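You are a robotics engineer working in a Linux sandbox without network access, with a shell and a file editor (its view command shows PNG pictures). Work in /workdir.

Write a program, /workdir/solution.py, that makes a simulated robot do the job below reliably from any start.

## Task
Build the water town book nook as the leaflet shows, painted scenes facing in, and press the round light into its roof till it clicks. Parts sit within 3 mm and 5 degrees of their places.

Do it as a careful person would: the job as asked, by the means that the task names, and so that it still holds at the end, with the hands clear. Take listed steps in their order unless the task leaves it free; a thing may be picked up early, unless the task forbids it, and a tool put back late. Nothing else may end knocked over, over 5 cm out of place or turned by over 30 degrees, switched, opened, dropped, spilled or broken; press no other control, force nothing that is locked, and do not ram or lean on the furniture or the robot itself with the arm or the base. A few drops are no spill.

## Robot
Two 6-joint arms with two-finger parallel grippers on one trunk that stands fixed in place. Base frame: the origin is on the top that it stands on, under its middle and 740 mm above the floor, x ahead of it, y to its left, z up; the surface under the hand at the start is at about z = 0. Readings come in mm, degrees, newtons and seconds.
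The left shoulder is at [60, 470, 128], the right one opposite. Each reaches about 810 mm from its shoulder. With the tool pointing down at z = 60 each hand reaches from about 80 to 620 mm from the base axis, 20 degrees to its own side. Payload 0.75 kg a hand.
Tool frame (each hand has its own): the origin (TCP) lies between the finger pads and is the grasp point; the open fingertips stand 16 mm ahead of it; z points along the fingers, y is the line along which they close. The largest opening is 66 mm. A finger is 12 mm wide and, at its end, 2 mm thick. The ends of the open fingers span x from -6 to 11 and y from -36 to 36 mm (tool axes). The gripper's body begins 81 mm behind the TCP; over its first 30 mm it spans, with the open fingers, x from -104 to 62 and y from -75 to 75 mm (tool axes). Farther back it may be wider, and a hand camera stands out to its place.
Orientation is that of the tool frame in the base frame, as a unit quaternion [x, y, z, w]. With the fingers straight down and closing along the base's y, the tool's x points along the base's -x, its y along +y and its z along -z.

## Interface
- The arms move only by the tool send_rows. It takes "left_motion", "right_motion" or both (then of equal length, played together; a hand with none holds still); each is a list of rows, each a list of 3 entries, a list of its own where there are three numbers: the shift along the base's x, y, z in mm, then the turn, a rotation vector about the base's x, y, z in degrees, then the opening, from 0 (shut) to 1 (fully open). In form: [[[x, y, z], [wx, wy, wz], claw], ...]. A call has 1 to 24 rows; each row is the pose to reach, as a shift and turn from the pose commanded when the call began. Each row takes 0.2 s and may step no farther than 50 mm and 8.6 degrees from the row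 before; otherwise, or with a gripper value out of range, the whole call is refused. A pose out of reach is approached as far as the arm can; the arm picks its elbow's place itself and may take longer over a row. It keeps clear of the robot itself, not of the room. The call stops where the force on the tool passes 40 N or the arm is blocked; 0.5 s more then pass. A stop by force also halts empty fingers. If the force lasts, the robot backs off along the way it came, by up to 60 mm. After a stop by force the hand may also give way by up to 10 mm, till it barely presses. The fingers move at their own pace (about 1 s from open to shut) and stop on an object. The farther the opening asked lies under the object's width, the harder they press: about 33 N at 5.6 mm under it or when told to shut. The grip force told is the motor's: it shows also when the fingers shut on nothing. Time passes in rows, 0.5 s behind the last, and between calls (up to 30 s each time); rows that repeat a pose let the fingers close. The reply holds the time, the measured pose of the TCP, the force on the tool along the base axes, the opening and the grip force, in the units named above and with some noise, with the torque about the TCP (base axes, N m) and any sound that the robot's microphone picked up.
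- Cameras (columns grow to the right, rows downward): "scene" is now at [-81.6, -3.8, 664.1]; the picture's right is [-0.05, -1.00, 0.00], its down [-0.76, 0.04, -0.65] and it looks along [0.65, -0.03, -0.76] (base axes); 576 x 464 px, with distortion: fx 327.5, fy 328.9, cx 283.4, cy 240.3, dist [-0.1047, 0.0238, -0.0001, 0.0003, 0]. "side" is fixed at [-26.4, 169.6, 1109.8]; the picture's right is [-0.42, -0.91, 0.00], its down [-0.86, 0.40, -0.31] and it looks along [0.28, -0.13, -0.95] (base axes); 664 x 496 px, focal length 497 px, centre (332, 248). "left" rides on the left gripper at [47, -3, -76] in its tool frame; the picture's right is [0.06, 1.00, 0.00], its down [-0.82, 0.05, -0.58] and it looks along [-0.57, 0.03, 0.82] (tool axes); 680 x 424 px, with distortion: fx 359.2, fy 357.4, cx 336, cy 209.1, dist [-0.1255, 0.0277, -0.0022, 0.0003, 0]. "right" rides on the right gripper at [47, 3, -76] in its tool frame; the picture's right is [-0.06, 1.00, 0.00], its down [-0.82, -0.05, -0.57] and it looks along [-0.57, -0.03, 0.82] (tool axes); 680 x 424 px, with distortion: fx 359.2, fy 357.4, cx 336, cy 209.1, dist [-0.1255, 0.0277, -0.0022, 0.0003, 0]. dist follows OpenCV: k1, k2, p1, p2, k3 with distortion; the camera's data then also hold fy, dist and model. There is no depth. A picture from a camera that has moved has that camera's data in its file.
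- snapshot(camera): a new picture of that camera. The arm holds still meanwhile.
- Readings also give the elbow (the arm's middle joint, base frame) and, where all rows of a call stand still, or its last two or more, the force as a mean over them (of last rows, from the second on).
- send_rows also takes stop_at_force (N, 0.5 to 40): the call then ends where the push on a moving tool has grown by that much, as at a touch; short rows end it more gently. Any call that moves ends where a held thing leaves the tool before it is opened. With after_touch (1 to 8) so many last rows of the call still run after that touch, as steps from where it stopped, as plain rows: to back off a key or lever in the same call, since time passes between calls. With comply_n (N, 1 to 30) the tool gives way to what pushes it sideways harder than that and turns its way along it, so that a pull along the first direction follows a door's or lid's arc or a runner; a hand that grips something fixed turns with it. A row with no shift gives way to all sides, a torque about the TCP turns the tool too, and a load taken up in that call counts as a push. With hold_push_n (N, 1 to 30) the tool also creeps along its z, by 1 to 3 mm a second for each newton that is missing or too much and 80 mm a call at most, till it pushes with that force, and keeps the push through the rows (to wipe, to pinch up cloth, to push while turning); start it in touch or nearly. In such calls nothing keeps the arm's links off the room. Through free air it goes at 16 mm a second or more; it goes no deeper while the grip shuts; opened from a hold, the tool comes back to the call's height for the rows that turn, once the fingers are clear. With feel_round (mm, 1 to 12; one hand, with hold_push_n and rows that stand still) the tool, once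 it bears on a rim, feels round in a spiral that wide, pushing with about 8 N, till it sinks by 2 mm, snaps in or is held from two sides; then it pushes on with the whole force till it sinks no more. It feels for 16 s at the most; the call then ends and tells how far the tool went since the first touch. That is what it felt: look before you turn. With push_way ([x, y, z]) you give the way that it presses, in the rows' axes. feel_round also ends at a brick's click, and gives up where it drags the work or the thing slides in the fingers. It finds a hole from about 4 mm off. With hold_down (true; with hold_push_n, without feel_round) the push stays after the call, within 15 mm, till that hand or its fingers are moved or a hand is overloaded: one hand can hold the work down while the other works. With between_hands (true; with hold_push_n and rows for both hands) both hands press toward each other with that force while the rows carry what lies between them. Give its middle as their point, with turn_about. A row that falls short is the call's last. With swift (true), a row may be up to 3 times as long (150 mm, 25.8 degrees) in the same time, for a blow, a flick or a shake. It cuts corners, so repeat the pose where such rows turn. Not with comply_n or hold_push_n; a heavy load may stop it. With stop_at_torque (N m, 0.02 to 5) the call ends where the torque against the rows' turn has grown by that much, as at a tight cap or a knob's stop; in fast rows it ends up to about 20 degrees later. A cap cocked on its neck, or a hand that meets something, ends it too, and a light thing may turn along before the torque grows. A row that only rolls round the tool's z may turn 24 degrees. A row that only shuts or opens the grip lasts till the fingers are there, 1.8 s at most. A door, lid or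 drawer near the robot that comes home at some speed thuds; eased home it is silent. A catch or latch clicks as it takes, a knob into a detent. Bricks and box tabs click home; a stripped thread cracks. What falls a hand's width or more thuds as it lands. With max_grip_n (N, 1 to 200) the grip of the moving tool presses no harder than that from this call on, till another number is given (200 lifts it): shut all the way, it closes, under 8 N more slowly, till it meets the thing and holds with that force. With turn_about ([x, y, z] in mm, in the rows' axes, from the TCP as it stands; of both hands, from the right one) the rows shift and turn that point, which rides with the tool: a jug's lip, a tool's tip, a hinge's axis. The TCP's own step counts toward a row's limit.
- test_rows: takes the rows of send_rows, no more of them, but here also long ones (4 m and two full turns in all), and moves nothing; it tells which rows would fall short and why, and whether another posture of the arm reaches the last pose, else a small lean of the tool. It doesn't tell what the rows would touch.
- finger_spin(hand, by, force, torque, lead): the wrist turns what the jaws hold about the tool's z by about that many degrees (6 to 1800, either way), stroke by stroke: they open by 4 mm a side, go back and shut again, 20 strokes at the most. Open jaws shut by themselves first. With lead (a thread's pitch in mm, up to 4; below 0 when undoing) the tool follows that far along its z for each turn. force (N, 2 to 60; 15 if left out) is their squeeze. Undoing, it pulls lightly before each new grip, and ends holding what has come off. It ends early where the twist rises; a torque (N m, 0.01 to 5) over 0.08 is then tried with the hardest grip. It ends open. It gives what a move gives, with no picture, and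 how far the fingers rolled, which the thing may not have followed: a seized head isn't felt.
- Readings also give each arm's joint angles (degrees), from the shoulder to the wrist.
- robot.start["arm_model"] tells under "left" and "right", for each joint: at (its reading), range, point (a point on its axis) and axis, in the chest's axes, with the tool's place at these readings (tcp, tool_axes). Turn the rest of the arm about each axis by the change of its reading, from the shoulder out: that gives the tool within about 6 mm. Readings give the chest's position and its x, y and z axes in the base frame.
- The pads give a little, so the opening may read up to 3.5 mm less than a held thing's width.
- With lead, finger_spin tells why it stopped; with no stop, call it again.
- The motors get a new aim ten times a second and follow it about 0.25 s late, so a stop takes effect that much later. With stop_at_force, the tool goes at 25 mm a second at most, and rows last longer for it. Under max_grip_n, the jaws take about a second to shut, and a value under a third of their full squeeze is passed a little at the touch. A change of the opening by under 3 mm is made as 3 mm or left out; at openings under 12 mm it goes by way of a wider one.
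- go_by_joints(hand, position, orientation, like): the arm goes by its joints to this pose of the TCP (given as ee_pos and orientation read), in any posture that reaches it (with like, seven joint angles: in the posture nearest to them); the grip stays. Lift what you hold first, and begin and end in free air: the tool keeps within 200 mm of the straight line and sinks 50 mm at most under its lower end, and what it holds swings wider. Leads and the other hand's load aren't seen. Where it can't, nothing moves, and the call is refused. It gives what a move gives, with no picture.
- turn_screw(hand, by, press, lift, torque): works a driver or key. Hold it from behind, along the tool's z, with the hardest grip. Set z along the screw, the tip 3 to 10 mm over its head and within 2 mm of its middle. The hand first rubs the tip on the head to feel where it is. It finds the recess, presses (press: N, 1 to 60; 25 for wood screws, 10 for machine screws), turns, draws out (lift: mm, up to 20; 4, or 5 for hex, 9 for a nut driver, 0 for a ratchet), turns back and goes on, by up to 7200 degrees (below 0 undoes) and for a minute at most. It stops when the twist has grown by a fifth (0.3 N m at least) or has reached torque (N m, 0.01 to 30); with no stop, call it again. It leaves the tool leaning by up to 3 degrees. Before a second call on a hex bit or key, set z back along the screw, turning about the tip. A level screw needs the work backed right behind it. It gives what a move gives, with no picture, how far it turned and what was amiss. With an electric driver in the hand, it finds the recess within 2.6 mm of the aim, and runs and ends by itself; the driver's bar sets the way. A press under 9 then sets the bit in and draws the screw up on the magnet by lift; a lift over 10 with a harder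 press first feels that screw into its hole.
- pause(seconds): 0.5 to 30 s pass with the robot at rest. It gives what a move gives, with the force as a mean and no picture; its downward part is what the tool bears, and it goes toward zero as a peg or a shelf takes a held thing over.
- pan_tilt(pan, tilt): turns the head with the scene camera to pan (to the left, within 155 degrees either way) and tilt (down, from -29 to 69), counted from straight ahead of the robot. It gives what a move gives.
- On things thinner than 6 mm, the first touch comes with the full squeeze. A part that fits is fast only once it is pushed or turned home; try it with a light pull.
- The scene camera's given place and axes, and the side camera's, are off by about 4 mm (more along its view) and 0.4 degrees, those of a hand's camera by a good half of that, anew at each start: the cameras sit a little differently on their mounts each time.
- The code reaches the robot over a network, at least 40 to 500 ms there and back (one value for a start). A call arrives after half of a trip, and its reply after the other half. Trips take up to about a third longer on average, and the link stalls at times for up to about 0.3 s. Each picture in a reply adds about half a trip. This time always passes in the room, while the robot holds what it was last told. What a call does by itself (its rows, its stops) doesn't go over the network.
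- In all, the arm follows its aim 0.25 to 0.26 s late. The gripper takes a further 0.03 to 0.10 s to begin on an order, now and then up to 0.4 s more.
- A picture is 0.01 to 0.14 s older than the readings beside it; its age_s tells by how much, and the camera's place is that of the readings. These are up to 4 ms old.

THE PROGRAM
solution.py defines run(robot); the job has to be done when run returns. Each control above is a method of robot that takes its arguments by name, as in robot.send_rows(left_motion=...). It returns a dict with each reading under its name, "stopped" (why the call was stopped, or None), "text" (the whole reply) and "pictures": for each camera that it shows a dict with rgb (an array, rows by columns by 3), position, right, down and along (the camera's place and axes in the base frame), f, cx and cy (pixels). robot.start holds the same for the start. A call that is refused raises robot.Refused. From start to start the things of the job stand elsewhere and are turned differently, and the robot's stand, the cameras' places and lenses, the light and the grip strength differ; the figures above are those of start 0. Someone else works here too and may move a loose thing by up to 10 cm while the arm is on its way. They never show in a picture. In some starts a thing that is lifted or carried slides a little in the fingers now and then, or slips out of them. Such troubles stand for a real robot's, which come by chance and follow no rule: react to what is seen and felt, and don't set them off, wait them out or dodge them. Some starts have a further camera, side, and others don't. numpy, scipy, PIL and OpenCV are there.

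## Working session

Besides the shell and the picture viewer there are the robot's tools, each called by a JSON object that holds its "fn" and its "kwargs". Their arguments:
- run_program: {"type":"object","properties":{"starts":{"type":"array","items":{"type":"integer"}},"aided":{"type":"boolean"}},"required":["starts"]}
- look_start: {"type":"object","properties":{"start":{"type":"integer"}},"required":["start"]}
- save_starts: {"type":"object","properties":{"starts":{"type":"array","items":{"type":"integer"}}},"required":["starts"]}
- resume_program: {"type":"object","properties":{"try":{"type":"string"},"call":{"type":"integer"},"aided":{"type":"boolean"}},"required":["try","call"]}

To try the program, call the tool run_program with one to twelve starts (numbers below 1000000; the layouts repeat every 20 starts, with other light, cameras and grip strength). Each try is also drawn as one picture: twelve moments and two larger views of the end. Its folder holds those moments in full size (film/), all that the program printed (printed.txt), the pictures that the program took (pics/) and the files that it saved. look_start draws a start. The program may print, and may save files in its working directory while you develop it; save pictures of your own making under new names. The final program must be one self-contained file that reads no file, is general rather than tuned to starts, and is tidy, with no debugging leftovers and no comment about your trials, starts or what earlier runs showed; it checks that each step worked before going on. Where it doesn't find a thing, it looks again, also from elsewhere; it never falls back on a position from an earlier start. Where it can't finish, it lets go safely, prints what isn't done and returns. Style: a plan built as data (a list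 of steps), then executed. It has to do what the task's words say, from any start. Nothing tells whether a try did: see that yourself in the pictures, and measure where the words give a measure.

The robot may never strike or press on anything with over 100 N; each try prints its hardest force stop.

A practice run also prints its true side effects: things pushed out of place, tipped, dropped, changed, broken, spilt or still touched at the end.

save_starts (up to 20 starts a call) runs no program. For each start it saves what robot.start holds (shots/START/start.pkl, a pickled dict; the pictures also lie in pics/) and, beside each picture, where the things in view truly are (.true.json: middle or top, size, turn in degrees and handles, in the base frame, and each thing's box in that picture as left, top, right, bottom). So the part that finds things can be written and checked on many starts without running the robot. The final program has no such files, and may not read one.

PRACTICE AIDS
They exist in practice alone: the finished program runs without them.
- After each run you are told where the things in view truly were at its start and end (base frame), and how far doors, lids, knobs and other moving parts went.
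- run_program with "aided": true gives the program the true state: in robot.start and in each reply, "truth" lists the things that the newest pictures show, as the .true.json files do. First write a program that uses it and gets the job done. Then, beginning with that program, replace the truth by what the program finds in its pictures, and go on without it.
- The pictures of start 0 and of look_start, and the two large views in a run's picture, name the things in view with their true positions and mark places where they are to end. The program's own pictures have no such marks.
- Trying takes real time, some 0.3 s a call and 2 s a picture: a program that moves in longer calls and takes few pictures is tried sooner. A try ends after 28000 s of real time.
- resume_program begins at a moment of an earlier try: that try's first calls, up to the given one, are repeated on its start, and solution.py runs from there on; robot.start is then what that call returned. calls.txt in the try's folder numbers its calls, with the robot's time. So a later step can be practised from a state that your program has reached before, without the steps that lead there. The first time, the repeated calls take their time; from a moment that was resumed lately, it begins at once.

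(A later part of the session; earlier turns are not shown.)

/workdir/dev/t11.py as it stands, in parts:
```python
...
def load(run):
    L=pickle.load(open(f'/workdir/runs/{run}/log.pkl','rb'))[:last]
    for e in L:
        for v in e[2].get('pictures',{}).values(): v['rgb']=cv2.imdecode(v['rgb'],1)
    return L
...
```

```bash
cd /workdir && export OMP_NUM_THREADS=1 OPENBLAS_NUM_THREADS=1 && python - <<'E'
import pickle, numpy as np, glob
D=[]
for f in sorted(glob.glob('runs/01[35]_start*/log.pkl'))[:10]:
    log=pickle.load(open(f,'rb')); last={}; claw={}
    for i,(n,kw,r,aims) in enumerate(log):
        for h in ('left','right'):
            m=kw.get(h+'_motion')
            if m:
                if m[-1][2]==0 and claw.get(h,1)>0: D.append(np.linalg.norm(np.subtract(log[i+1][2][h+'_ee_pos'],last[h])))
                claw[h]=m[-1][2]
            if h+'_ee_pos' in r: last[h]=r[h+'_ee_pos']
print(len(D),np.percentile(D,[50,75,90,97,100]))
E
grep -h -A12 "  locate" runs/015_start30[257]/trace.txt | grep -B1 "open . 0" | grep steer | sed 's/  */ /g' | cut -c1-150 | head -40
```

```text
148 [0.73484692 1.10113403 1.63155403 2.14104208 6.27773845]
 74 208.5 steer r [-0.6 -0.3 -2. ] [ 0.6 -1.6 -0.3] -> [-0.7 -0.4 -0.3] [ 0.4 -1.5 -0.1] F [9.9 7.8 4.8]
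 105 285.0 steer r [ 0.6 0.5 -0.4] [-1.2 0.5 0.1] -> [ 0.4 0.2 -0.5] [-1.4 0.1 -0.6] F [-1.1 -1.4 -1.4]
 156 380.8 steer r [-0.5 -1.5 -1.4] [-2.1 1.9 -0. ] -> [-0.3 -0.9 -1. ] [-1.9 1.9 0. ] F [5.3 8.4 0. ]
 206 466.7 steer r [0.2 0.7 0.9] [ 0.1 0.3 -0.1] -> [0.1 0.6 0.8] [-0.1 0.3 -0.1] F [ 0.4 -1. -3.3]
 255 560.2 steer r [-0.3 -0.5 -7.5] [ 1.5 -0.5 -0. ] -> [ 0.2 -0.1 -0.5] [ 0.1 -0.3 0.2] F [0.8 2.7 1.4]
 302 645.0 steer r [-0.4 -0.1 -1.5] [-1. -0.1 -0. ] -> [-0.4 0.1 -0.2] [-1. -0.1 -0. ] F [2.8 4. 2. ]
 348 731.9 steer l [-1.1 -0.7 -0.1] [ 0.7 0.6 -0.6] -> [ 0.6 0.4 -0.5] [ 1.2 0.3 -0.1] F [ 0.6 -0.6 -0.1]
 400 819.1 steer l [ 1.3 0.4 -7.5] [-0. 0.1 -0.2] -> [ 0.2 -0.2 0.3] [-0.1 1. 0.1] F [ 2.6 -2.5 2.3]
 443 888.0 steer r [ 0.6 -0.6 0.2] [ 0.5 -1.4 0.1] -> [-0.5 -0.4 -0.1] [ 0.6 -1. -0. ] F [-0.1 0.1 0.1]
 495 982.2 steer l [-0. -1.4 -7.5] [ 0.9 0.1 -0. ] -> [-0.3 -0.6 0.3] [ 0.3 0.7 -0.1] F [ 3.8 -1. 1.5]
 575 1126.4 steer r [ 0.4 0.6 -7. ] [-0.2 -0.4 -0.3] -> [-0. 0.4 -0.6] [-0.7 0.4 0. ] F [4.4 2.9 0.8]
 622 1217.3 steer r [-0.4 1.4 -8.1] [ 0.1 -0.9 0.1] -> [ 0.3 -0.4 -0.1] [-0.3 0.8 -0.1] F [2.5 0.8 2.4]
 664 1287.9 steer l [-1. 0.5 -0.3] [ 1. -0.3 0.3] -> [0.7 0.2 0.2] [ 1. -0.8 -0.1] F [-0.8 0.8 -0.6]
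 73 242.1 steer l [ 0.7 -0.6 1.3] [-1.1 -0.8 -0.2] -> [-0.3 0.5 -0.1] [-0.7 -0.5 0.2] F [ 3.2 -2.4 -3. ]
 98 316.5 steer l [ 4.6 3.2 -7.4] [-0. -0.2 0.3] -> [ 0.5 0.3 -0.1] [-0.6 -0.2 -0.5] F [-1.3 1.4 2. ]
 152 440.9 steer l [ 4.4 -0.4 -7.2] [ 0.2 -0.4 0.1] -> [0.3 0.1 1. ] [-0.4 0.3 -0.1] F [-3.8 5.9 0.2]
 200 570.9 steer r [-0.8 0.7 -7.7] [0.1 0.1 0.1] -> [-0.2 0.2 -0.4] [ 0.6 -0.5 0.1] F [-1.4 -2.9 1.5]
 245 678.2 steer l [-2.1 -0.2 -9. ] [-0. -0.4 0.1] -> [ 0. 0.2 -0.8] [-0.7 -0. 0. ] F [-0.5 3. 2.5]
 290 785.2 steer r [ 0.3 -0.2 -1.1] [-1.4 -0.8 -0.2] -> [ 0. 0.5 -0.4] [-0.6 0.7 0.3] F [ -3.6 -11.3 -2.6]
 338 896.3 steer l [-0.4 -3.8 -6.9] [ 0.4 -0.9 0.6] -> [ 0.1 -0.1 0.1] [-0.1 -0. 0.3] F [ 3.2 -0.5 0.5]
 408 1064.2 steer r [-0.2 0.1 -1.8] [-0.5 0.6 0.3] -> [ 0.3 -0.1 -0.9] [-0.5 0.5 0.2] F [1.8 1.3 1.6]
 426 1101.3 steer l [ 1.5 -0.3 -8.7] [-0. 0.2 -0.1] -> [-0.2 0.4 0.6] [-0.6 -1.2 -0. ] F [-2.4 0.2 0.1]
 478 1207.2 steer r [ 0.2 -0.1 -1.3] [0.2 0.4 0.1] -> [-0.1 -0.1 0.2] [0.2 0. 0. ] F [-2.5 -0.7 0.9]
 524 1308.4 steer l [ 0.4 -2.4 -7.4] [ 1.1 0.2 -0.3] -> [ 0.4 0.8 -0.4] [-0.1 0. -0.1] F [-3.6 2.2 0. ]
 547 1362.9 steer l [ 0.1 -2.5 -7.8] [ 1. -0.2 -0.1] -> [-0.5 -0.6 -0.1] [ 0.3 0.7 -0. ] F [ 6.3 -1.1 2.7]
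 604 1498.4 steer r [-1.2 -1.8 -1.8] [ 0.7 -0.2 0.2] -> [-0.7 -1.6 -1.4] [ 0.7 -0.4 0. ] F [0.5 2. 2.6]
 643 1608.4 steer r [0.6 0.6 1.3] [ 0.2 -0.6 -0.2] -> [-0.5 -0.4 -0.2] [ 0.1 -0.3 -0.1] F [-1.3 -0.5 -4.1]
 699 1743.9 steer r [-0.3 -1.8 -1.5] [-0.8 0. 0.2] -> [ 0. 0.4 -0.7] [-0.2 0. 0. ] F [-6.4 -6.3 -3.4]
 722 1792.0 steer r [0.8 0. 1.1] [ 1.1 -0.7 0.2] -> [ 0.9 -2.4 -0. ] [-0.3 -1.1 -0.4] F [-4.5 -0.6 -1.5]
 773 1904.9 steer l [-2.6 -1.6 -7.6] [ 0.8 0.5 -0.5] -> [-0.1 -0.3 0.2] [ 0. -0. 0.1] F [-3.6 3.2 1.1]
 74 231.0 steer l [ 1.7 -0.1 -6.9] [-0.6 -0.3 0.3] -> [ 0. 0.4 -0.2] [-0.7 -0.3 -0.1] F [-2.4 2.6 1.7]
 105 314.0 steer l [-0.7 0.4 1.2] [-1.2 -0.7 -0.6] -> [-0. -0.9 -0.8] [-2.1 -0.4 -0.3] F [-3.8 6.6 -0.7]
 154 412.9 steer l [ 3. 3.5 -7.1] [0.7 0.3 0.3] -> [ 0.2 -0.3 0.2] [-0.4 -0.3 -0.2] F [-2.1 1.8 1.5]
 203 522.1 steer r [-0.3 -0.8 -8.2] [ 1.4 -0.3 -0. ] -> [-0.1 0.4 -0.7] [0.6 0.2 0. ] F [1.3 2.5 0.6]
 254 627.8 steer l [-1.1 -0. -0.8] [ 0.8 0.1 -0.2] -> [ 0.3 -0.4 -0.4] [ 0.3 0.8 -0.3] F [ 0.7 3.2 -0.1]
 305 729.6 steer r [-0.2 -0.5 -1.2] [-1.6 0. -0. ] -> [ 0.3 -0.2 -0.7] [-1. 1. 0.4] F [2.8 4. 0.3]
 353 821.8 steer l [-1.3 0.4 -3.5] [ 0.5 0.8 -0.1] -> [-0.4 -0.4 0.4] [ 0.3 0.5 -0.3] F [ 6.5 -2.8 2.5]
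 401 911.5 steer l [0.2 0.3 1.6] [-0.3 -0.7 0. ] -> [-0.2 0.4 0.4] [-0.2 -0.4 0. ] F [ 2. -1.7 -1.7]
 453 1008.9 steer r [ 1.1 0.2 -7.6] [-0. 1. -0.1] -> [-0.5 -0. 0.3] [ 0.2 -0.2 -0.1] F [-2.4 -0.5 0. ]
 507 1103.3 steer l [-0.3 -0.3 -2. ] [ 1. 0.7 -0.2] -> [-0.4 0.6 -0.1] [-0.4 1.2 -0.4] F [-1.6 1.1 -0.9]
```

```bash
cd /workdir && ls && wc -l src/*.py && cat src/m_builder.py
```

```text
dev
pics
runs
shots
solution.py
src
src_009
src_011
src_012
src_013
src_015
start0
v
    92 src/a_geom.py
    47 src/b_kin.py
   125 src/c_shape.py
   313 src/d_kit.py
   252 src/e_vision.py
    58 src/f_body.py
   126 src/g_room.py
   300 src/h_arm.py
   205 src/i_eyes.py
   169 src/j_skills.py
    92 src/k_grips.py
   171 src/l_fitting.py
   252 src/m_builder.py
    37 src/n_plan.py
  2239 total


# ------------------------------------------------------------------ taking, placing and mending

REACHING = np.array([1, 1, 1, 30, 30, 30])  # how much each way of missing counts when the hand reaches for a thing


class Builder(Scout):
    """Takes the parts and puts them in their places."""

    def __init__(self, robot):
        super().__init__(robot)
        self.move = self.origin = None

    def is_in(self, part, pose):
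        return part.is_in(pose, part.goal_near(self.plinth, pose))

    # Looking

    def locate(self, part, views, mm=5, degrees=5):
        """Finds a part near where it was, as the hand whose views these are will meet it."""
        middle, tilt = apply(part.pose, part.shape.middle), 1 if is_upright(part.pose) else degrees
        unknown = Unknown(shift(*middle), (mm, mm, 2.5), (tilt, tilt, degrees))
        links = [unknown, shift(*-middle) @ part.pose]
        sights = [view.sight(part.shape, links) for view in views]
        fit(sights, [unknown], (24, 12, 5, 3) if mm > 2 else (8, 4, 3))
        if match_of(sights) < part.there:
            part.state = "lost"
            raise Trouble(f"the {part.name} is not where it was")
        pose = links_of(links)[0]
        part.pose = pose @ turn("z", heading(inv(pose) @ part.pose)) if part.foot else pose

    def find_again(self, part):
        """Looks for a part where it last was, and then all over the table."""
        views, last = [], part.pose
        if last is not None:
            inside = self.is_in(part, last)
            part.pose = part.goal_near(self.plinth, last) if inside else self.room.put_down(part.shape, last)
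            around = apply(part.pose, part.shape.middle)
            arm = self.nearest_arm(around)
            for _ in range(3):
                with contextlib.suppress(Trouble):
                    views.append(self.look_over(arm, around, views))
            match, pose, _ = self.eyes.measure(part, part.pose, views, 3, 3)
            part.pose = None
            if match > part.sure + 0.07 * (not inside):
                part.found_at(pose)
        self.find([part], views + [self.eyes.take("scene")])
        if part.pose is None:
            part.pose = last
            raise Trouble(f"the {part.name} is not to be found")
        if self.is_in(part, part.pose) and not part.clips:
            part.pose = part.goal_near(self.plinth, part.pose)

    def read_roll(self, part):
        """Looks at the peg of a round part, to see how that is turned."""
        foot, views = part.pose[:3, 3], []
        arm = self.nearest_arm(foot)
        for _ in range(2):
            postures = viewpoints(arm, foot, (140, 230), (25, 80), arm.margin() + 3, 6000)
            eyes = (arm.tool(postures) @ arm.calibration.mount())[:, :3, 3]
            costs = unit(eyes - foot) @ part.pose[:3, 2] + np.linalg.norm(eyes - foot, axis=1) / 150
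            costs += [3 * (1 - self.in_sight(eye, foot + circle(7, 0, 4), [part]).mean()) for eye in eyes]
            self.go_to_one(arm, postures, costs + novelty_costs(eyes, views) / 2)
            views.append(self.eyes.take(arm.hand))
        self.locate(part, views[:1])
        self.locate(part, views, 2, 2)
        part.pose = self.eyes.roll(part, part.pose, views, 90)

    def judge(self, study, part):
        """Notes a part as placed, loose or lost, by what a study shows."""
        part.state = "placed" if study.seated(part) else "loose" if study.shows(part) else "lost"
        if part.state != "lost":
            part.pose = study.goal(part) if part.state == "placed" and part.clips else study.pose(part)

    def check(self, part, seats):
        """Looks whether a part sits in its place: from where both hands are and, in doubt, from other sides."""
        def study_of(views):
            return Study(self.room, views, {part: [part.pose, Unknown(np.eye(4), (1.5, 1.5, 4), 2)]}, seats)

        self.move.arm.wait()
        study, views = study_of([self.eyes.take(arm.hand) for arm in self.arms]), []
        study.fit((14, 6, 3, 3))
        if not study.seated(part):
            for arm in self.arms:
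                self.park(arm.other)
                self.post(arm, study_of(views), part, part.pose, views)
                views.append(self.eyes.take(arm.hand))
            study = study_of(views)
            study.fit((14, 6, 3, 3))
        self.judge(study, part)

    def inspect(self, panels):
        """Looks from both sides whether the placed panels still stand upright."""
        views = []
        for arm in self.arms:
            self.park(arm.other)
            views.append(self.look_over(arm, apply(self.plinth.pose, (PANEL_TOP - 30) * UP), views, (190, 300)))
        study = Study(self.room, views, {}, [part for part in self.room.parts.values()
                                             if part.clips and self.is_in(part, part.pose)])
        study.fit((16, 8, 4, 3))
        for panel in panels:
            self.judge(study, panel)

    # Handling

    def plan_move(self, part):
        for arm in self.arms:
            self.park(arm)
        inside = self.is_in(part, part.pose)
        if not inside:
            part.pose = self.room.put_down(part.shape, part.pose, 0)
        goals = [part.goal_near(self.plinth, part.pose)] if inside else part.goals(self.plinth)
        move = best_move(self.room, part, part.grips, goals, [])
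        for dear, count, spare in ((6, 50, 24), (14, 150, 12)):
            if move is None or move.cost > dear:
                spots = [] if part.clips or inside else free_spots(self.room, part, count)
                move = best_move(self.room, part, [replace(grip, spare=spare) for grip in part.grips], goals, spots)
        if move is None:
            raise Trouble(f"no hand can take the {part.name} where it lies")
        return move

    def take(self, part):
        """Takes a part, and lifts it unless it stands in its holes already."""
        inside = self.is_in(part, part.pose)
        if part.foot and not inside:
            self.read_roll(part)
        move, planned = self.plan_move(part), part.pose
        arm = move.arm
        arm.claw = move.grip.wide / FULL_OPENING
        arm.travel(arm.solve(planned @ move.tool @ APPROACH[-1]))
        views = [self.eyes.take(arm.hand)]
        self.locate(part, views)
        if not np.all(np.less(gap(planned @ move.tool, part.pose @ move.tool), (14, 10))):
            raise Trouble(f"the {part.name} lies otherwise than it seemed")
        arm.glide(part.pose @ move.tool @ APPROACH[2])
        arm.wait()
        self.locate(part, views + [self.eyes.take(arm.hand)], 2, 2)
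        arm.settle(part.pose @ move.tool @ APPROACH[1], np.zeros(3), REACHING, 1.5, 2)
        arm.settle(part.pose @ move.tool, np.zeros(3), REACHING, 1.1, 3)
        arm.open_to(0)
        arm.stay()
        if not move.grip.fills(arm.opening):
            arm.open_to(move.grip.wide)
            part.state = "lost"
            raise Trouble(f"the fingers have missed the {part.name}")
        arm.load, arm.hold, part.state, part.handled = part, inv(arm.pose) @ part.pose, "held", True
        self.move, self.origin = move, part.pose
        if inside:
            move.target = part.pose @ inv(planned) @ move.target
        else:
            arm.glide(shift(z=LIFT) @ arm.pose, 6)

    def let_go(self):
        arm, part = self.move.arm, self.move.arm.load
        opening = roomiest(arm, self.move.grip)
        part.pose, part.state, arm.load = arm.pose @ arm.hold, "loose", None
        arm.open_to(opening)
        arm.glide(arm.pose @ APPROACH[-1], 7)

    def lay_down(self, target):
        """Leaves the held part on a free spot."""
        arm, weights = self.move.arm, np.array([0.3, 0.3, 1, 50, 50, 20])
        self.park(arm.other)
        arm.travel(arm.solve(shift(z=28) @ target @ inv(arm.hold)))
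        arm.settle(shift(z=7) @ target @ inv(arm.hold), np.zeros(3), weights, 1.2, 3)
        arm.settle(shift(z=1) @ target @ inv(arm.hold), np.zeros(3), weights, 1.2, 1, free=False)
        for newtons in (3, 0):
            arm.bear(apply(arm.pose @ arm.hold, arm.load.shape.middle), newtons)
        self.let_go()

    def press(self, part):
        """Presses on the rim of a round part with both fingertips, harder and harder till it clicks."""
        arm, lean = self.move.arm, frame((self.move.target @ self.move.tool)[:3, :3])
        tip = np.array([PAD_MIDDLE - 5 * np.clip(6 * lean[2, 0], -1, 1), 0, FINGER_TIP])

        def tool(height):
            return shift(*apply(part.pose, part.top).mean(0) + height * UP) @ lean @ shift(*-tip)

        arm.claw = (self.move.grip.width - 15) / FULL_OPENING
        arm.travel(arm.solve(tool(8) @ APPROACH[2]))
        self.locate(part, [self.eyes.take(arm.hand)], 2, 2)
        for height, tries in ((8, 2), (3, 4), (-1, 1)):
            arm.settle(tool(height), tip, REACHING, 1, tries, free=height > 0)
        for newtons in (6, 11, 16, 21, 26, 32):
            if not self.room.clicked:
                arm.bear(apply(arm.pose, tip), newtons)
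        arm.bear(apply(arm.pose, tip), 0)
        arm.glide(arm.pose @ APPROACH[-1], 7)

    # One step of the plan

    def recover(self):
        """Brings the arms clear of things after a mishap, and notes a part that has left the fingers."""
        for arm in self.arms:
            part = arm.load
            with contextlib.suppress(Trouble):
                if part:
                    arm.stay()
                if part and (self.is_in(part, arm.pose @ arm.hold) or not self.move.grip.fills(arm.opening)):
                    self.let_go()
                    part.state = "lost"
                if arm.clearance(arm.joints[None], self.room.obstacles(arm), 15)[0] < 12:
                    arm.glide(shift(z=LIFT) @ arm.pose if arm.load else arm.pose @ APPROACH[-1], 7)

    def advance(self, step):
        """Takes a part on from the state that it is in."""
        part, seats = self.room.parts[step.part], [self.room.parts[name] for name in step.onto]
        panels = [seat for seat in seats if seat.clips]
        if part.state == "lost":
            self.find_again(part)
        if part.state == "held" and panels:
            self.lay_down(self.origin)
        if part.state == "loose" and panels and not self.is_in(part, part.pose):
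            self.inspect(panels)
            for panel in panels:
                self.do(Step(panel.name), 2)
        if part.state == "loose":
            self.take(part)
        if part.state == "held" and not self.move.final:
            self.lay_down(self.move.target)
        if part.state == "held":
            Fitting(self, self.move.arm, seats, self.move.target).run()
            self.let_go()
            self.check(part, seats)
        if step.clicks and not self.room.clicked and self.is_in(part, part.pose):
            self.press(part)
            self.check(part, seats)

    def do(self, step, tries=10):
        """Tells whether a step is done, after as many tries as it takes."""
        part = self.room.parts[step.part]
        self.room.clicked = False
        for _ in range(tries):
            if part.state == "placed" and (self.room.clicked or not step.clicks):
                return True
            try:
                self.advance(step)
            except Trouble as trouble:
                print(f"{step.part}: {trouble}")
                self.recover()
        return part.state in ("placed", "loose") and self.is_in(part, part.pose) and self.room.clicked >= step.clicks

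    def finish(self):
        """Puts back what a hand still holds, and takes both hands away."""
        self.recover()
        if any(arm.load for arm in self.arms):
            with contextlib.suppress(Trouble):
                self.lay_down(self.origin)
        for arm in self.arms:
            with contextlib.suppress(Trouble):
                self.park(arm)
```

```bash
cd /workdir && cat src/k_grips.py src/d_kit.py
```

```text
# ------------------------------------------------------------------ choosing a grip

APPROACH = np.array([shift(z=-back) for back in (0, 8, 22, 50)])
LIFT = 32


def roomiest(arm, grip):
    """The opening that leaves most room on both sides of the fingers, when the hand draws back from where it is."""
    def cost(opening):
        fingers = finger_balls(opening)
        outside = clearance(arm.room.obstacles(arm), carry(arm.pose @ APPROACH, fingers), fingers[:, 3], 12).min()
        return 1 / max(outside, 0.1) + 4 / (opening - grip.width)

    return min(range(grip.loose, grip.wide + 1, 2), key=cost)


def awkwardness(arm, tools, opening, obstacles, fine):
    """What speaks against the open hand going straight to or from each pose, and against lifting it there.

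    For fine work the elbow should be well bent.
    """
    costs, fingers = np.full(len(tools), np.inf), finger_balls(round(opening))
    index = np.flatnonzero((tools[:, 2, 2] < -0.15) & (np.abs(tools[:, 2, 1]) < 0.55))
    ways = np.concatenate([tools[index, None] @ APPROACH, shift(z=LIFT) @ tools[index, None]], axis=1)
    joints = arm.solve(ways)
    room = joint_room(joints).min(1)
    keep = (room > 1) & (np.ptp(joints, axis=1).max(1) < 60 * DEG)
    index, ways, joints, room = index[keep], ways[keep, :-1].reshape(-1, 4, 4), joints[keep, :-1], room[keep]
    by_fingers, by_palm = (np.maximum(clear.reshape(-1, len(APPROACH)).min(1), 1e-9) for clear in (
        clearance(obstacles, carry(ways, fingers), fingers[:, 3], 8),
        arm.clearance(joints.reshape(-1, 6), obstacles, 20, PALM_BALLS)))
    costs[index] = (2 / by_fingers + 6 / by_palm + (9 / room) ** 2 + fine * (32 * DEG / joints[:, 0, 2]) ** 4 * 2
                    + (np.arccos(np.clip(-tools[index, 2, 2], -1, 1)) / (50 * DEG)) ** 2)
    return np.where(costs < 12, costs, np.inf)


def free_spots(room, part, count):
    """Poses on clear and level ground in which a part can be left: lying as it does, or upright if it is squat."""
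    rests = [frame(part.pose[:3, :3])] * bool(abs(part.pose[2, 2]) < 0.5) + [np.eye(4)] * bool(part.shape.half[2] < 30)
    points, spots = cover(part.shape), []
    for (x, y, about), rest in zip(RNG.uniform((150, -330, -180), (520, 420, 180), (1500, 3)), itertools.cycle(rests)):
        pose = room.put_down(part.shape, shift(x, y) @ turn("z", about) @ rest @ shift(*-part.shape.middle))
        around = apply(pose, points)
        floor = room.floor(around[:, None] + circle(15, 0, 4))
        level = floor.min() == floor.max() < PLINTH_TOP
        if level and all(shape.distances(apply(inv(place), around + 12 * UP), 30).min()
                         > (10 if shape is room.board else 28) for shape, place in room.things([part])):
            spots.append(pose)
            if len(spots) == count:
                break
    return spots


@dataclass
class Move:
    """One way of carrying a part: to where it belongs, or to where it can be taken better."""
    cost: float
    arm: Arm
    grip: Grip
    tool: np.ndarray  # in the part's frame
    target: np.ndarray  # of the part
    final: bool


def best_move(room, part, grips, goals, spots):
    """The first of the moves that bring a part to one of its goals most easily, maybe by way of spots; or None."""
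    poses, options = [part.pose, *goals, *spots], []
    final = (0 < np.arange(len(poses))) & (np.arange(len(poses)) <= len(goals))
    for arm, grip in itertools.product(room.arms.values(), grips):
        tools, penalties = map(np.array, zip(*grip.poses()))
        shut, obstacles = finger_balls(round(grip.width + 3)), room.obstacles(arm, [part])
        depths = part.shape.depths(carry(tools, shut).reshape(-1, 3)).min(1).reshape(len(tools), -1)
        table = np.array([awkwardness(arm, pose @ tools, grip.loose if last else grip.wide,
                                      obstacles + [(part.shape, pose)], last) for pose, last in zip(poses, final)])
        table += np.where((depths > shut[:, 3]).all(1), penalties / 2, np.inf)
        options += [(arm, grip, tool, costs) for tool, costs in zip(tools, table.T) if np.isfinite(costs).sum() > 1]
    if not options:
        return None
    table, places = np.array([option[3] for option in options]), np.array(poses)[:, :3, 3]
    steps = np.array([(table + table[:, [k]]).min(0) for k in range(len(poses))])
    steps += np.linalg.norm(places[:, None] - places, axis=-1) / 400
    steps[final] = np.inf
    weights = np.where(final, 1, 0.4)
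    onward = dijkstra((weights * steps + ~final).T, indices=np.flatnonzero(final), min_only=True)
    totals = (weights * steps[0] + ~final + onward)[1:]
    if np.isinf(totals.min()):
        return None
    target = 1 + totals.argmin()
    arm, grip, tool, _ = options[(table[:, 0] + table[:, target]).argmin()]
    return Move(totals.min(), arm, grip, tool, poses[target], final[target])
# ------------------------------------------------------------------ the kit

# Each paint as it looks lit and shaded, in a picture balanced on the plinth's paving.
PALETTE = {
    "any": ((255, 255, 255), (9, 9, 9)),
    "paving": ((185, 186, 180), (95, 96, 92)),
    "canal": ((85, 155, 190), (55, 105, 130)),
    "dark": ((75, 58, 48), (22, 16, 12)),
    "green": ((115, 174, 90), (45, 68, 35)),
    "red": ((200, 76, 66), (92, 27, 23)),
    "orange": ((175, 125, 80), (115, 80, 50)),
    "yellow": ((255, 225, 105), (165, 143, 65)),
    "hull": ((175, 130, 95), (52, 39, 29)),
    "slate": ((90, 92, 96), (30, 30, 30)),
    "ply": ((108, 88, 74), (48, 37, 28)),
    "birch": ((205, 180, 132), (112, 94, 64)),
    "pine": ((180, 145, 108), (80, 58, 35)),
    "tan": ((205, 172, 132), (54, 41, 29)),
    "gold": ((205, 168, 68), (85, 68, 28)),
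    "leaf": ((112, 160, 80), (40, 68, 26)),
    "bark": ((95, 75, 62), (42, 31, 22)),
    "white": ((235, 235, 232), (95, 93, 86)),
    "grey": ((135, 140, 145), (80, 84, 88)),
    "night": ((52, 65, 98), (19, 22, 34)),
    "stone": ((158, 160, 160), (80, 78, 72)),
    "lacquer": ((145, 52, 45), (58, 21, 17)),
    "beam": ((106, 84, 76), (48, 32, 25)),
    "roof": ((95, 99, 110), (30, 31, 35)),
    "ring": ((78, 80, 86), (15, 16, 19)),
    "board": ((160, 152, 132), (95, 90, 77)),
    "table": ((185, 160, 128), (112, 94, 72)),
    "finger": ((80, 80, 80), (14, 14, 14)),
    "jade": ((62, 105, 82), (30, 58, 44)),
    "brick": ((135, 95, 68), (48, 33, 23)),
    "plaster": ((184, 180, 171), (95, 93, 88)),
    "moon": ((195, 190, 145), (120, 115, 85)),
    "hill": ((40, 55, 62), (16, 21, 22)),
    "paper": ((215, 209, 200), (135, 130, 124)),
}
PAINT = {name: index for index, name in enumerate(PALETTE)}
COLOURS = np.array(list(PALETTE.values()), np.float32) / 255

UP, FRONT, BACK = np.array([(0, 0, 1), (-1, 0, 0), (1, 0, 0)])
BOARD_TOP, PLINTH_TOP, PEG, PANEL_TOP = 9, 31, 14, 150
HOLES = {"green": (47, 26), "red": (52, -27), "orange": (-40, 4), "yellow": (-46, -31)}
BRIDGE_X, END_SLOT, SIDE_SLOT = 4, 78, 50
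END_CLIPS = [shift(155, y, BOARD_TOP - PLINTH_TOP) for y in (135, 285)]
WALL_CLIPS = [shift(x, y, BOARD_TOP - PLINTH_TOP) @ turn("z", 90) for x, y in ((30, 385), (40, -385))]


def plinth_shape():
    """The plinth. Its frame is the middle of its top, with x towards the far end of the canal."""
    marks = []
    for side in (-1, 1):
        marks += [(rectangle(8.2, 76.6, 0) + (side * END_SLOT, 0, 0), UP, "dark", "any"),
                  (rectangle(121.2, 8.2, 0) + (0, side * SIDE_SLOT, 0), UP, "dark", "paving"),
                  (rectangle(11.25, 11.25, 0) + (BRIDGE_X, side * 30, 0), UP, "dark", "paving")]
    for colour, at in HOLES.items():
        marks += [(rectangle(11.25, 11.25, 0) + (*at, 0), UP, "dark", colour),
                  (circle(11.1, 0, 24, at), UP, colour, "any")]
    return Shape([(block(180, 124, (-22, 0)), "dark")], marks, [(UP, -1, "paving")], spacing=3)


def board_shape():
    """The board that the plinth is let into, with its holders, in the plinth's frame."""
    holders = [((22, 22, 12), at) for at in
               [(15, 135), (15, 205), (-65, 135), (-65, 205), (-70, -125), (-70, -185)]]
    for side in (-1, 1):
        holders += [((24, 6, 47), (20, -155 + 50 * side)),
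                    ((22, 16, 18), (155, 135 + 26 * side)), ((22, 16, 18), (155, 285 + 26 * side)),
                    ((16, 22, 18), (30 + 42 * side, 385)), ((16, 22, 18), (40 + 42 * side, -385)),
                    ((30, 138, 6), (82 * side, 0))]
    top = BOARD_TOP - PLINTH_TOP
    solids = [(block(x, y, (top, top + z)) + (*at, 0), "pine") for (x, y, z), at in holders]
    return Shape([(block((-110, 190), 840, (-PLINTH_TOP, top)), "board")] + solids, spacing=5)


def leaflet_shape(side=((0, 0), (0, 4), (148, 265), (152, 265), (193, 0))):
    """The leaflet on its stand; its frame is the middle of its lower edge."""
    return Shape([(np.array([(x, y, z) for x, z in side for y in (-210, 210)], float), "paper")], spacing=6)


def peg(at=(0, 0)):
    return tapered([(8, 0), (8, PEG)], at), "tan"


def pagoda_shape():
    solids = [peg(), (turned([(3.2, 87), (3.2, 93), (1, 100)], 12), "gold")]
    for tier in range(4):
        z, room, eave = PEG + 17.9 * tier, 24.2 - 3.3 * tier, 34.6 - 2.86 * tier
        ridge = (room - 3.3, z + 16.7) if tier < 3 else (7, 87)
        solids += [(tapered([(room, max(z - 1.2, PEG)), (room, z + 12.5)]), "lacquer"),
                   (tapered([(eave, z + 12.5), (eave, z + 13.3), ridge]), "slate")]
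    return Shape(solids)


def tree_shape(**options):
    return Shape([peg(), (turned([(8, PEG), (4.6, 19.2)], 16), "bark"),
                  (turned([(4.6, 19.2), (3.85, 48.5)], 16), "bark"),
                  (turned([(17, 48.5), (17.3, 80), (11.6, 90), (4.5, 96)], 24), "leaf")], **options)


def bridge_shape():
    angles = np.radians([0, 22.5, 45, 67.5, 90])
    arch = np.c_[18 * np.cos(angles), PEG + 20 * np.sin(angles)]
    deck = np.c_[arch[:, 0], np.interp(arch[:, 0], (13, 40), (46, 28))]
    pieces = [[arch[0], (40, PEG), (40, 28), deck[0]]]
    pieces += [[*arch[k:k + 2], *deck[k:k + 2]] for k in range(4)]
    solids = [(slab(np.array(piece) * (side, 1), 20), "stone") for piece in pieces for side in (-1, 1)]
    return Shape(solids + [peg(at=(0, -30)), peg(at=(0, 30))])


def boat_shape():
    hull = np.vstack([block(44, 8, (PEG, 23)), block(20, 18, (PEG, 23))])
    canopy = slab(mirrored([(8, 23), (8, 30.2), (5.2, 35), (2, 37)]), 18)
    return Shape([peg(), (hull, "hull"), (canopy, "slate")])


def lamp_shape():
    tiers = [(12.8, PEG, 18.3, "slate"), (5.5, 18.3, 59.3, "slate"), (14, 59.3, 75, "gold"), (14.2, 75, 78, "slate")]
    return Shape([peg()] + [(block(width, width, (low, high)), colour) for width, low, high, colour in tiers])


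def oval_on_face(width, height, z):
    return circle(0.5, -2.5, 40)[:, [2, 0, 1]] * (1, width, height) + (0, 0, z)


def box_on_face(width, height, z, y=0):
    return rectangle(0, width, height) + (-2.5, y, z)


def end_panel_shape(marks, coats):
    """Sky or gate. A panel stands across the x axis, with its painted face towards -x."""
    solids = [(block(5, 73.5, (0, PEG)), "ply"), (block(5, 105, (PEG, 164)), "ply")]
    return Shape(solids, marks, coats + [(BACK, 0, "birch")], spacing=3)


def wall_shape(houses, back, windows):
    solids = [(block(5, 118, (0, PEG)), "ply"), (block(5, 150, (PEG, 152)), "ply")]
    top = np.array([(75, 152), (75, 164), (6.6, 164), (4.4, 161), (4.4, 152)])
    solids += [(slab(top * (side, 1), 5), "ply") for side in (-1, 1)]
    coats = [(FRONT, 0, "slate"), (FRONT, 25, houses), (FRONT, 125, "night"), (BACK, 0, back)]
    marks = [(box_on_face(21.5, 20.8, z, y), FRONT, "gold", "any")
             for y, z in zip(windows, (96.7, 116.7, 103.4, 45.8, 45.8, 45.8))]
    return Shape(solids, marks, coats, spacing=3)


def beam_shape():
    solids = [(block(8, 105, (32.3, 44)), "beam"), (slab(mirrored([(43, 26.4), (47, 32.3)]), 8), "beam")]
    lantern = [(3, 0), (7.5, 4.5), (7.5, 13.5), (3, 18)]
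    return Shape(solids + [(turned(lantern, 16, (0, y)), "red") for y in (-26, 0, 26)])


def roof_shape():
    return Shape([(block(175, 119, (0, 14)), "roof"), (turned([(25, 14), (25, 28)]), "ring")],
                 [(circle(20.5, 28), UP, "any", "ring")], spacing=3)


def light_shape():
    return Shape([(turned([(18, 0), (20, 2), (20, 24.3), (18.3, 26)]), "white")],
                 [(circle(9.1, 26), UP, "grey", "white")])


@dataclass
class Grip:
    """A way to take a part: the fingers close on a point, along the y axis turned by each of the turns."""
    point: tuple
    width: float
    turns: tuple = (90, 270)
    leans: tuple = tuple(range(0, 71, 10))
    reaches: tuple = (8,)
    penalty: float = 0.0
    spare: int = 24  # how much wider than that the hand comes to it

    @property
    def wide(self):
        return min(self.width + self.spare, FULL_OPENING)

    @property
    def loose(self):
        """The least opening with which the hand leaves it."""
        return max(self.width + 6, 15)

    def fills(self, opening):
        """Whether shut fingers that stand so far apart have the part between them."""
        return max(self.width - 5, 0.8) < opening < self.width + 3

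    def poses(self):
        """The tool's poses in the part's frame, and what speaks against each."""
        return [(shift(*self.point) @ turn("z", about) @ turn("y", lean) @ DOWN @ turn("z", flip)
                 @ shift(-PAD_MIDDLE, 0, reach - FINGER_TIP), self.penalty + (self.reaches[0] - reach) / 4)
                for about in self.turns for lean in self.leans for flip in (0, 180) for reach in self.reaches
                if lean or not flip]


@dataclass(eq=False)
class Part:
    """A part of the kit: how it looks, where it belongs, and where it was last seen."""
    name: str
    shape: Shape
    keys: tuple  # its main paints
    place: np.ndarray = None  # in the plinth's frame
    turns: tuple = (0,)  # turns about its upright axis that make no difference
    grips: tuple = ()
    rests: tuple = (np.eye(4),)  # the ways it may lie on the table
    tips: tuple = ((0, 0, 0),)  # the points that have to meet their holes
    depth: float = PEG
    aside: tuple = (0, 0)  # it comes down this far beside its place, clear of its neighbours
    sign: Shape = None  # the piece of it that has its main paints, if not all of it
    foot: Shape = None  # of a ragged round part: the trim piece that shows just how it stands and is turned
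    clips: tuple = ()  # the board's clips that can hold it, in the plinth's frame
    sure: float = 0.53  # the share of its edges that have to show for it to count as found
    there: float = 0.47  # and for it to count as still there
    play: tuple = ((0.3, 0.4, 0.2), (0.2, 1, 0.2))  # how far it may be off when placed (own axes; mm, degrees)
    pose: np.ndarray = None
    state: str = "lost"  # or loose, held, placed
    handled: bool = False

    @property
    def tip(self):
        return np.mean(self.tips, axis=0)

    @property
    def top(self):
        """Its highest corners."""
        return self.shape.corners[self.shape.corners[:, 2] > self.shape.corners[:, 2].max() - 0.1]

    def found_at(self, pose):
        """What seems to stand about upright is taken to stand quite so."""
        level = shift(*apply(pose, self.shape.middle)) @ turn("z", heading(pose)) @ shift(*-self.shape.middle)
        self.pose, self.state = level if is_upright(pose) else pose, "loose"

    def goals(self, plinth):
        return [plinth.pose @ self.place @ turn("z", about) for about in self.turns]

    def goal_near(self, plinth, pose):
        """Its place, turned as nearly like a pose as may be."""
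        goal = min(self.goals(plinth), key=lambda goal: gap(goal, pose)[1])
        return goal @ turn("z", heading(inv(goal) @ pose)) if len(self.turns) > 4 else goal

    def misses(self, pose, goal):
        """How far its tips lie from those at a goal."""
        return apply(pose, self.tips) - apply(goal, self.tips)

    def is_in(self, pose, goal):
        """Whether all its tips have entered their holes."""
        misses = self.misses(pose, goal)
        return misses[:, 2].max() < self.depth - 4 and np.abs(misses[:, :2]).max() < 4.5 and misses[:, 2].min() > -8

    def sits(self, pose, goal):
        """Whether it is home, and upright if it is a panel."""
        lean = (apply(inv(goal) @ pose, self.top)[:, 0] - self.top[:, 0]).mean() if self.clips else 0
        return self.is_in(pose, goal) and max(*self.misses(pose, goal)[:, 2], abs(lean)) < 2.3 and gap(pose, goal)[1] < 9


def kit():
    """The parts, by name."""
    def at(x, y, z=-PEG, about=0):
        return shift(x, y, z) @ turn("z", about)

    half, quarters, round_about = (0, 180), (0, 90, 180, 270), tuple(range(0, 360, 15))
    upright, steep = np.eye(4), tuple(range(0, 91, 10))
    end_grips = [Grip((0, y, 156), 5, reaches=(10,), penalty=abs(y) / 15) for y in (0, -15, 15)]
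    wall_grips = [Grip((0, y, 152), 5, reaches=(12,), penalty=abs(y) / 15) for y in (0, -18, 18)]
    end_tips, wall_tips = [((0, -y, 0), (0, y, 0)) for y in (36, 59)]
    sky = end_panel_shape([(oval_on_face(37.4, 39, 118.5), FRONT, "moon", "night")],
                          [(FRONT, 0, "hill"), (FRONT, 50, "night")])
    gate = end_panel_shape([(oval_on_face(101.8, 114, 83.3), FRONT, "slate", "plaster"),
                            (oval_on_face(90, 102.6, 83.3), FRONT, "any", "slate"),
                            (box_on_face(42, 13, 145.8), FRONT, "dark", "plaster")],
                           [(FRONT, 0, "slate"), (FRONT, 23, "plaster")])
    green = wall_shape("plaster", "jade", (-49, -2.7, 53.8, -48.8, 0.7, 43.2))
    red = wall_shape("brick", "lacquer", (-53.3, 1.2, 41.3, -52, 1.3, 42))
    parts = [
        Part("plinth", plinth_shape(), ("canal",), np.eye(4), state="placed",
             sign=Shape([(block(176, (-15, 19), (-4, 0)), "canal")])),
        Part("leaflet", leaflet_shape(), ("paper",), sign=leaflet_shape([(0, 0), (8, 0), (60, 108), (68, 108)]),
             sure=0.72),
        Part("tree", tree_shape(), ("leaf", "bark"), at(*HOLES["green"]), quarters,
             [Grip((0, 0, 66), 35, round_about, tuple(range(0, 131, 10)), (7, 3)),
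              Grip((0, 0, 36), 8, round_about, tuple(range(60, 131, 10)), (5,), penalty=8)],
             [turn("y", 90), upright], foot=tree_shape(spacing=1, vague="leaf"), there=0.26),
        Part("pagoda", pagoda_shape(), ("lacquer", "slate"), at(*HOLES["red"]), quarters,
             [Grip((0, 0, 80.5), 26, quarters, steep, (10,))], [upright, turn("y", 94.6)]),
        Part("bridge", bridge_shape(), ("stone",), at(BRIDGE_X, 0), half,
             [Grip((0, y, 41), 20, leans=steep, reaches=(6,), penalty=abs(y) / 8) for y in (0, -6, 6)],
             [upright, turn("y", 90)], ((0, -30, 0), (0, 30, 0))),
        Part("boat", boat_shape(), ("hull", "slate"), at(*HOLES["orange"]), half,
             [Grip((0, 0, 24), 18, half, reaches=(6,)), Grip((0, 0, 19), 44, leans=tuple(range(0, 91, 5)), reaches=(4, 2))],
             [upright, turn("x", 90)], sure=0.48, there=0.42),
        Part("lamp", lamp_shape(), ("gold", "slate"), at(*HOLES["yellow"]), quarters,
             [Grip((0, 0, 68), 14, quarters, steep, (8, 4))], [upright, turn("y", 90)]),
        Part("sky", sky, ("night", "hill", "moon"), at(END_SLOT, 0), grips=end_grips, tips=end_tips, aside=(8, 0),
             clips=END_CLIPS),
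        Part("green wall", green, ("plaster", "night", "gold", "jade"), at(0, SIDE_SLOT, about=90),
             grips=wall_grips, tips=wall_tips, aside=(-8, 8), clips=WALL_CLIPS),
        Part("red wall", red, ("brick", "night", "gold", "lacquer"), at(0, -SIDE_SLOT, about=-90),
             grips=wall_grips, tips=wall_tips, aside=(-8, -8), clips=WALL_CLIPS),
        Part("gate", gate, ("plaster", "slate"), at(-END_SLOT, 0), grips=end_grips,
             tips=end_tips, aside=(-10, 0), clips=END_CLIPS,
             sign=Shape([(block(5, 105, (PEG, 45)), "plaster"), (block(5, 105, (132, 164)), "plaster")])),
        Part("beam", beam_shape(), ("beam", "red"), at(0, 0, PANEL_TOP - 44), half,
             [Grip((0, 0, 37), 8, leans=steep)], [upright, turn("y", 96)],
             ((0, -50, 32), (0, 50, 32)), depth=12),
        Part("roof", roof_shape(), ("roof",), at(0, 0, PANEL_TOP - 10), half,
             [Grip((0, 0, 23), 50, round_about, reaches=(6, 3))],
             tips=[(x, y, 0) for x in (-80, 80) for y in (-52, 52)], depth=10, play=((1.5, 1.5, 0.5), 0.4)),
        Part("light", light_shape(), ("white", "grey"), at(0, 0, PANEL_TOP + 4), tuple(range(0, 360, 45)),
             [Grip((0, 0, 22), 40, round_about, reaches=(5, 2))], [upright, turn("x", 90)]),
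    ]
    return {part.name: part for part in parts}
```

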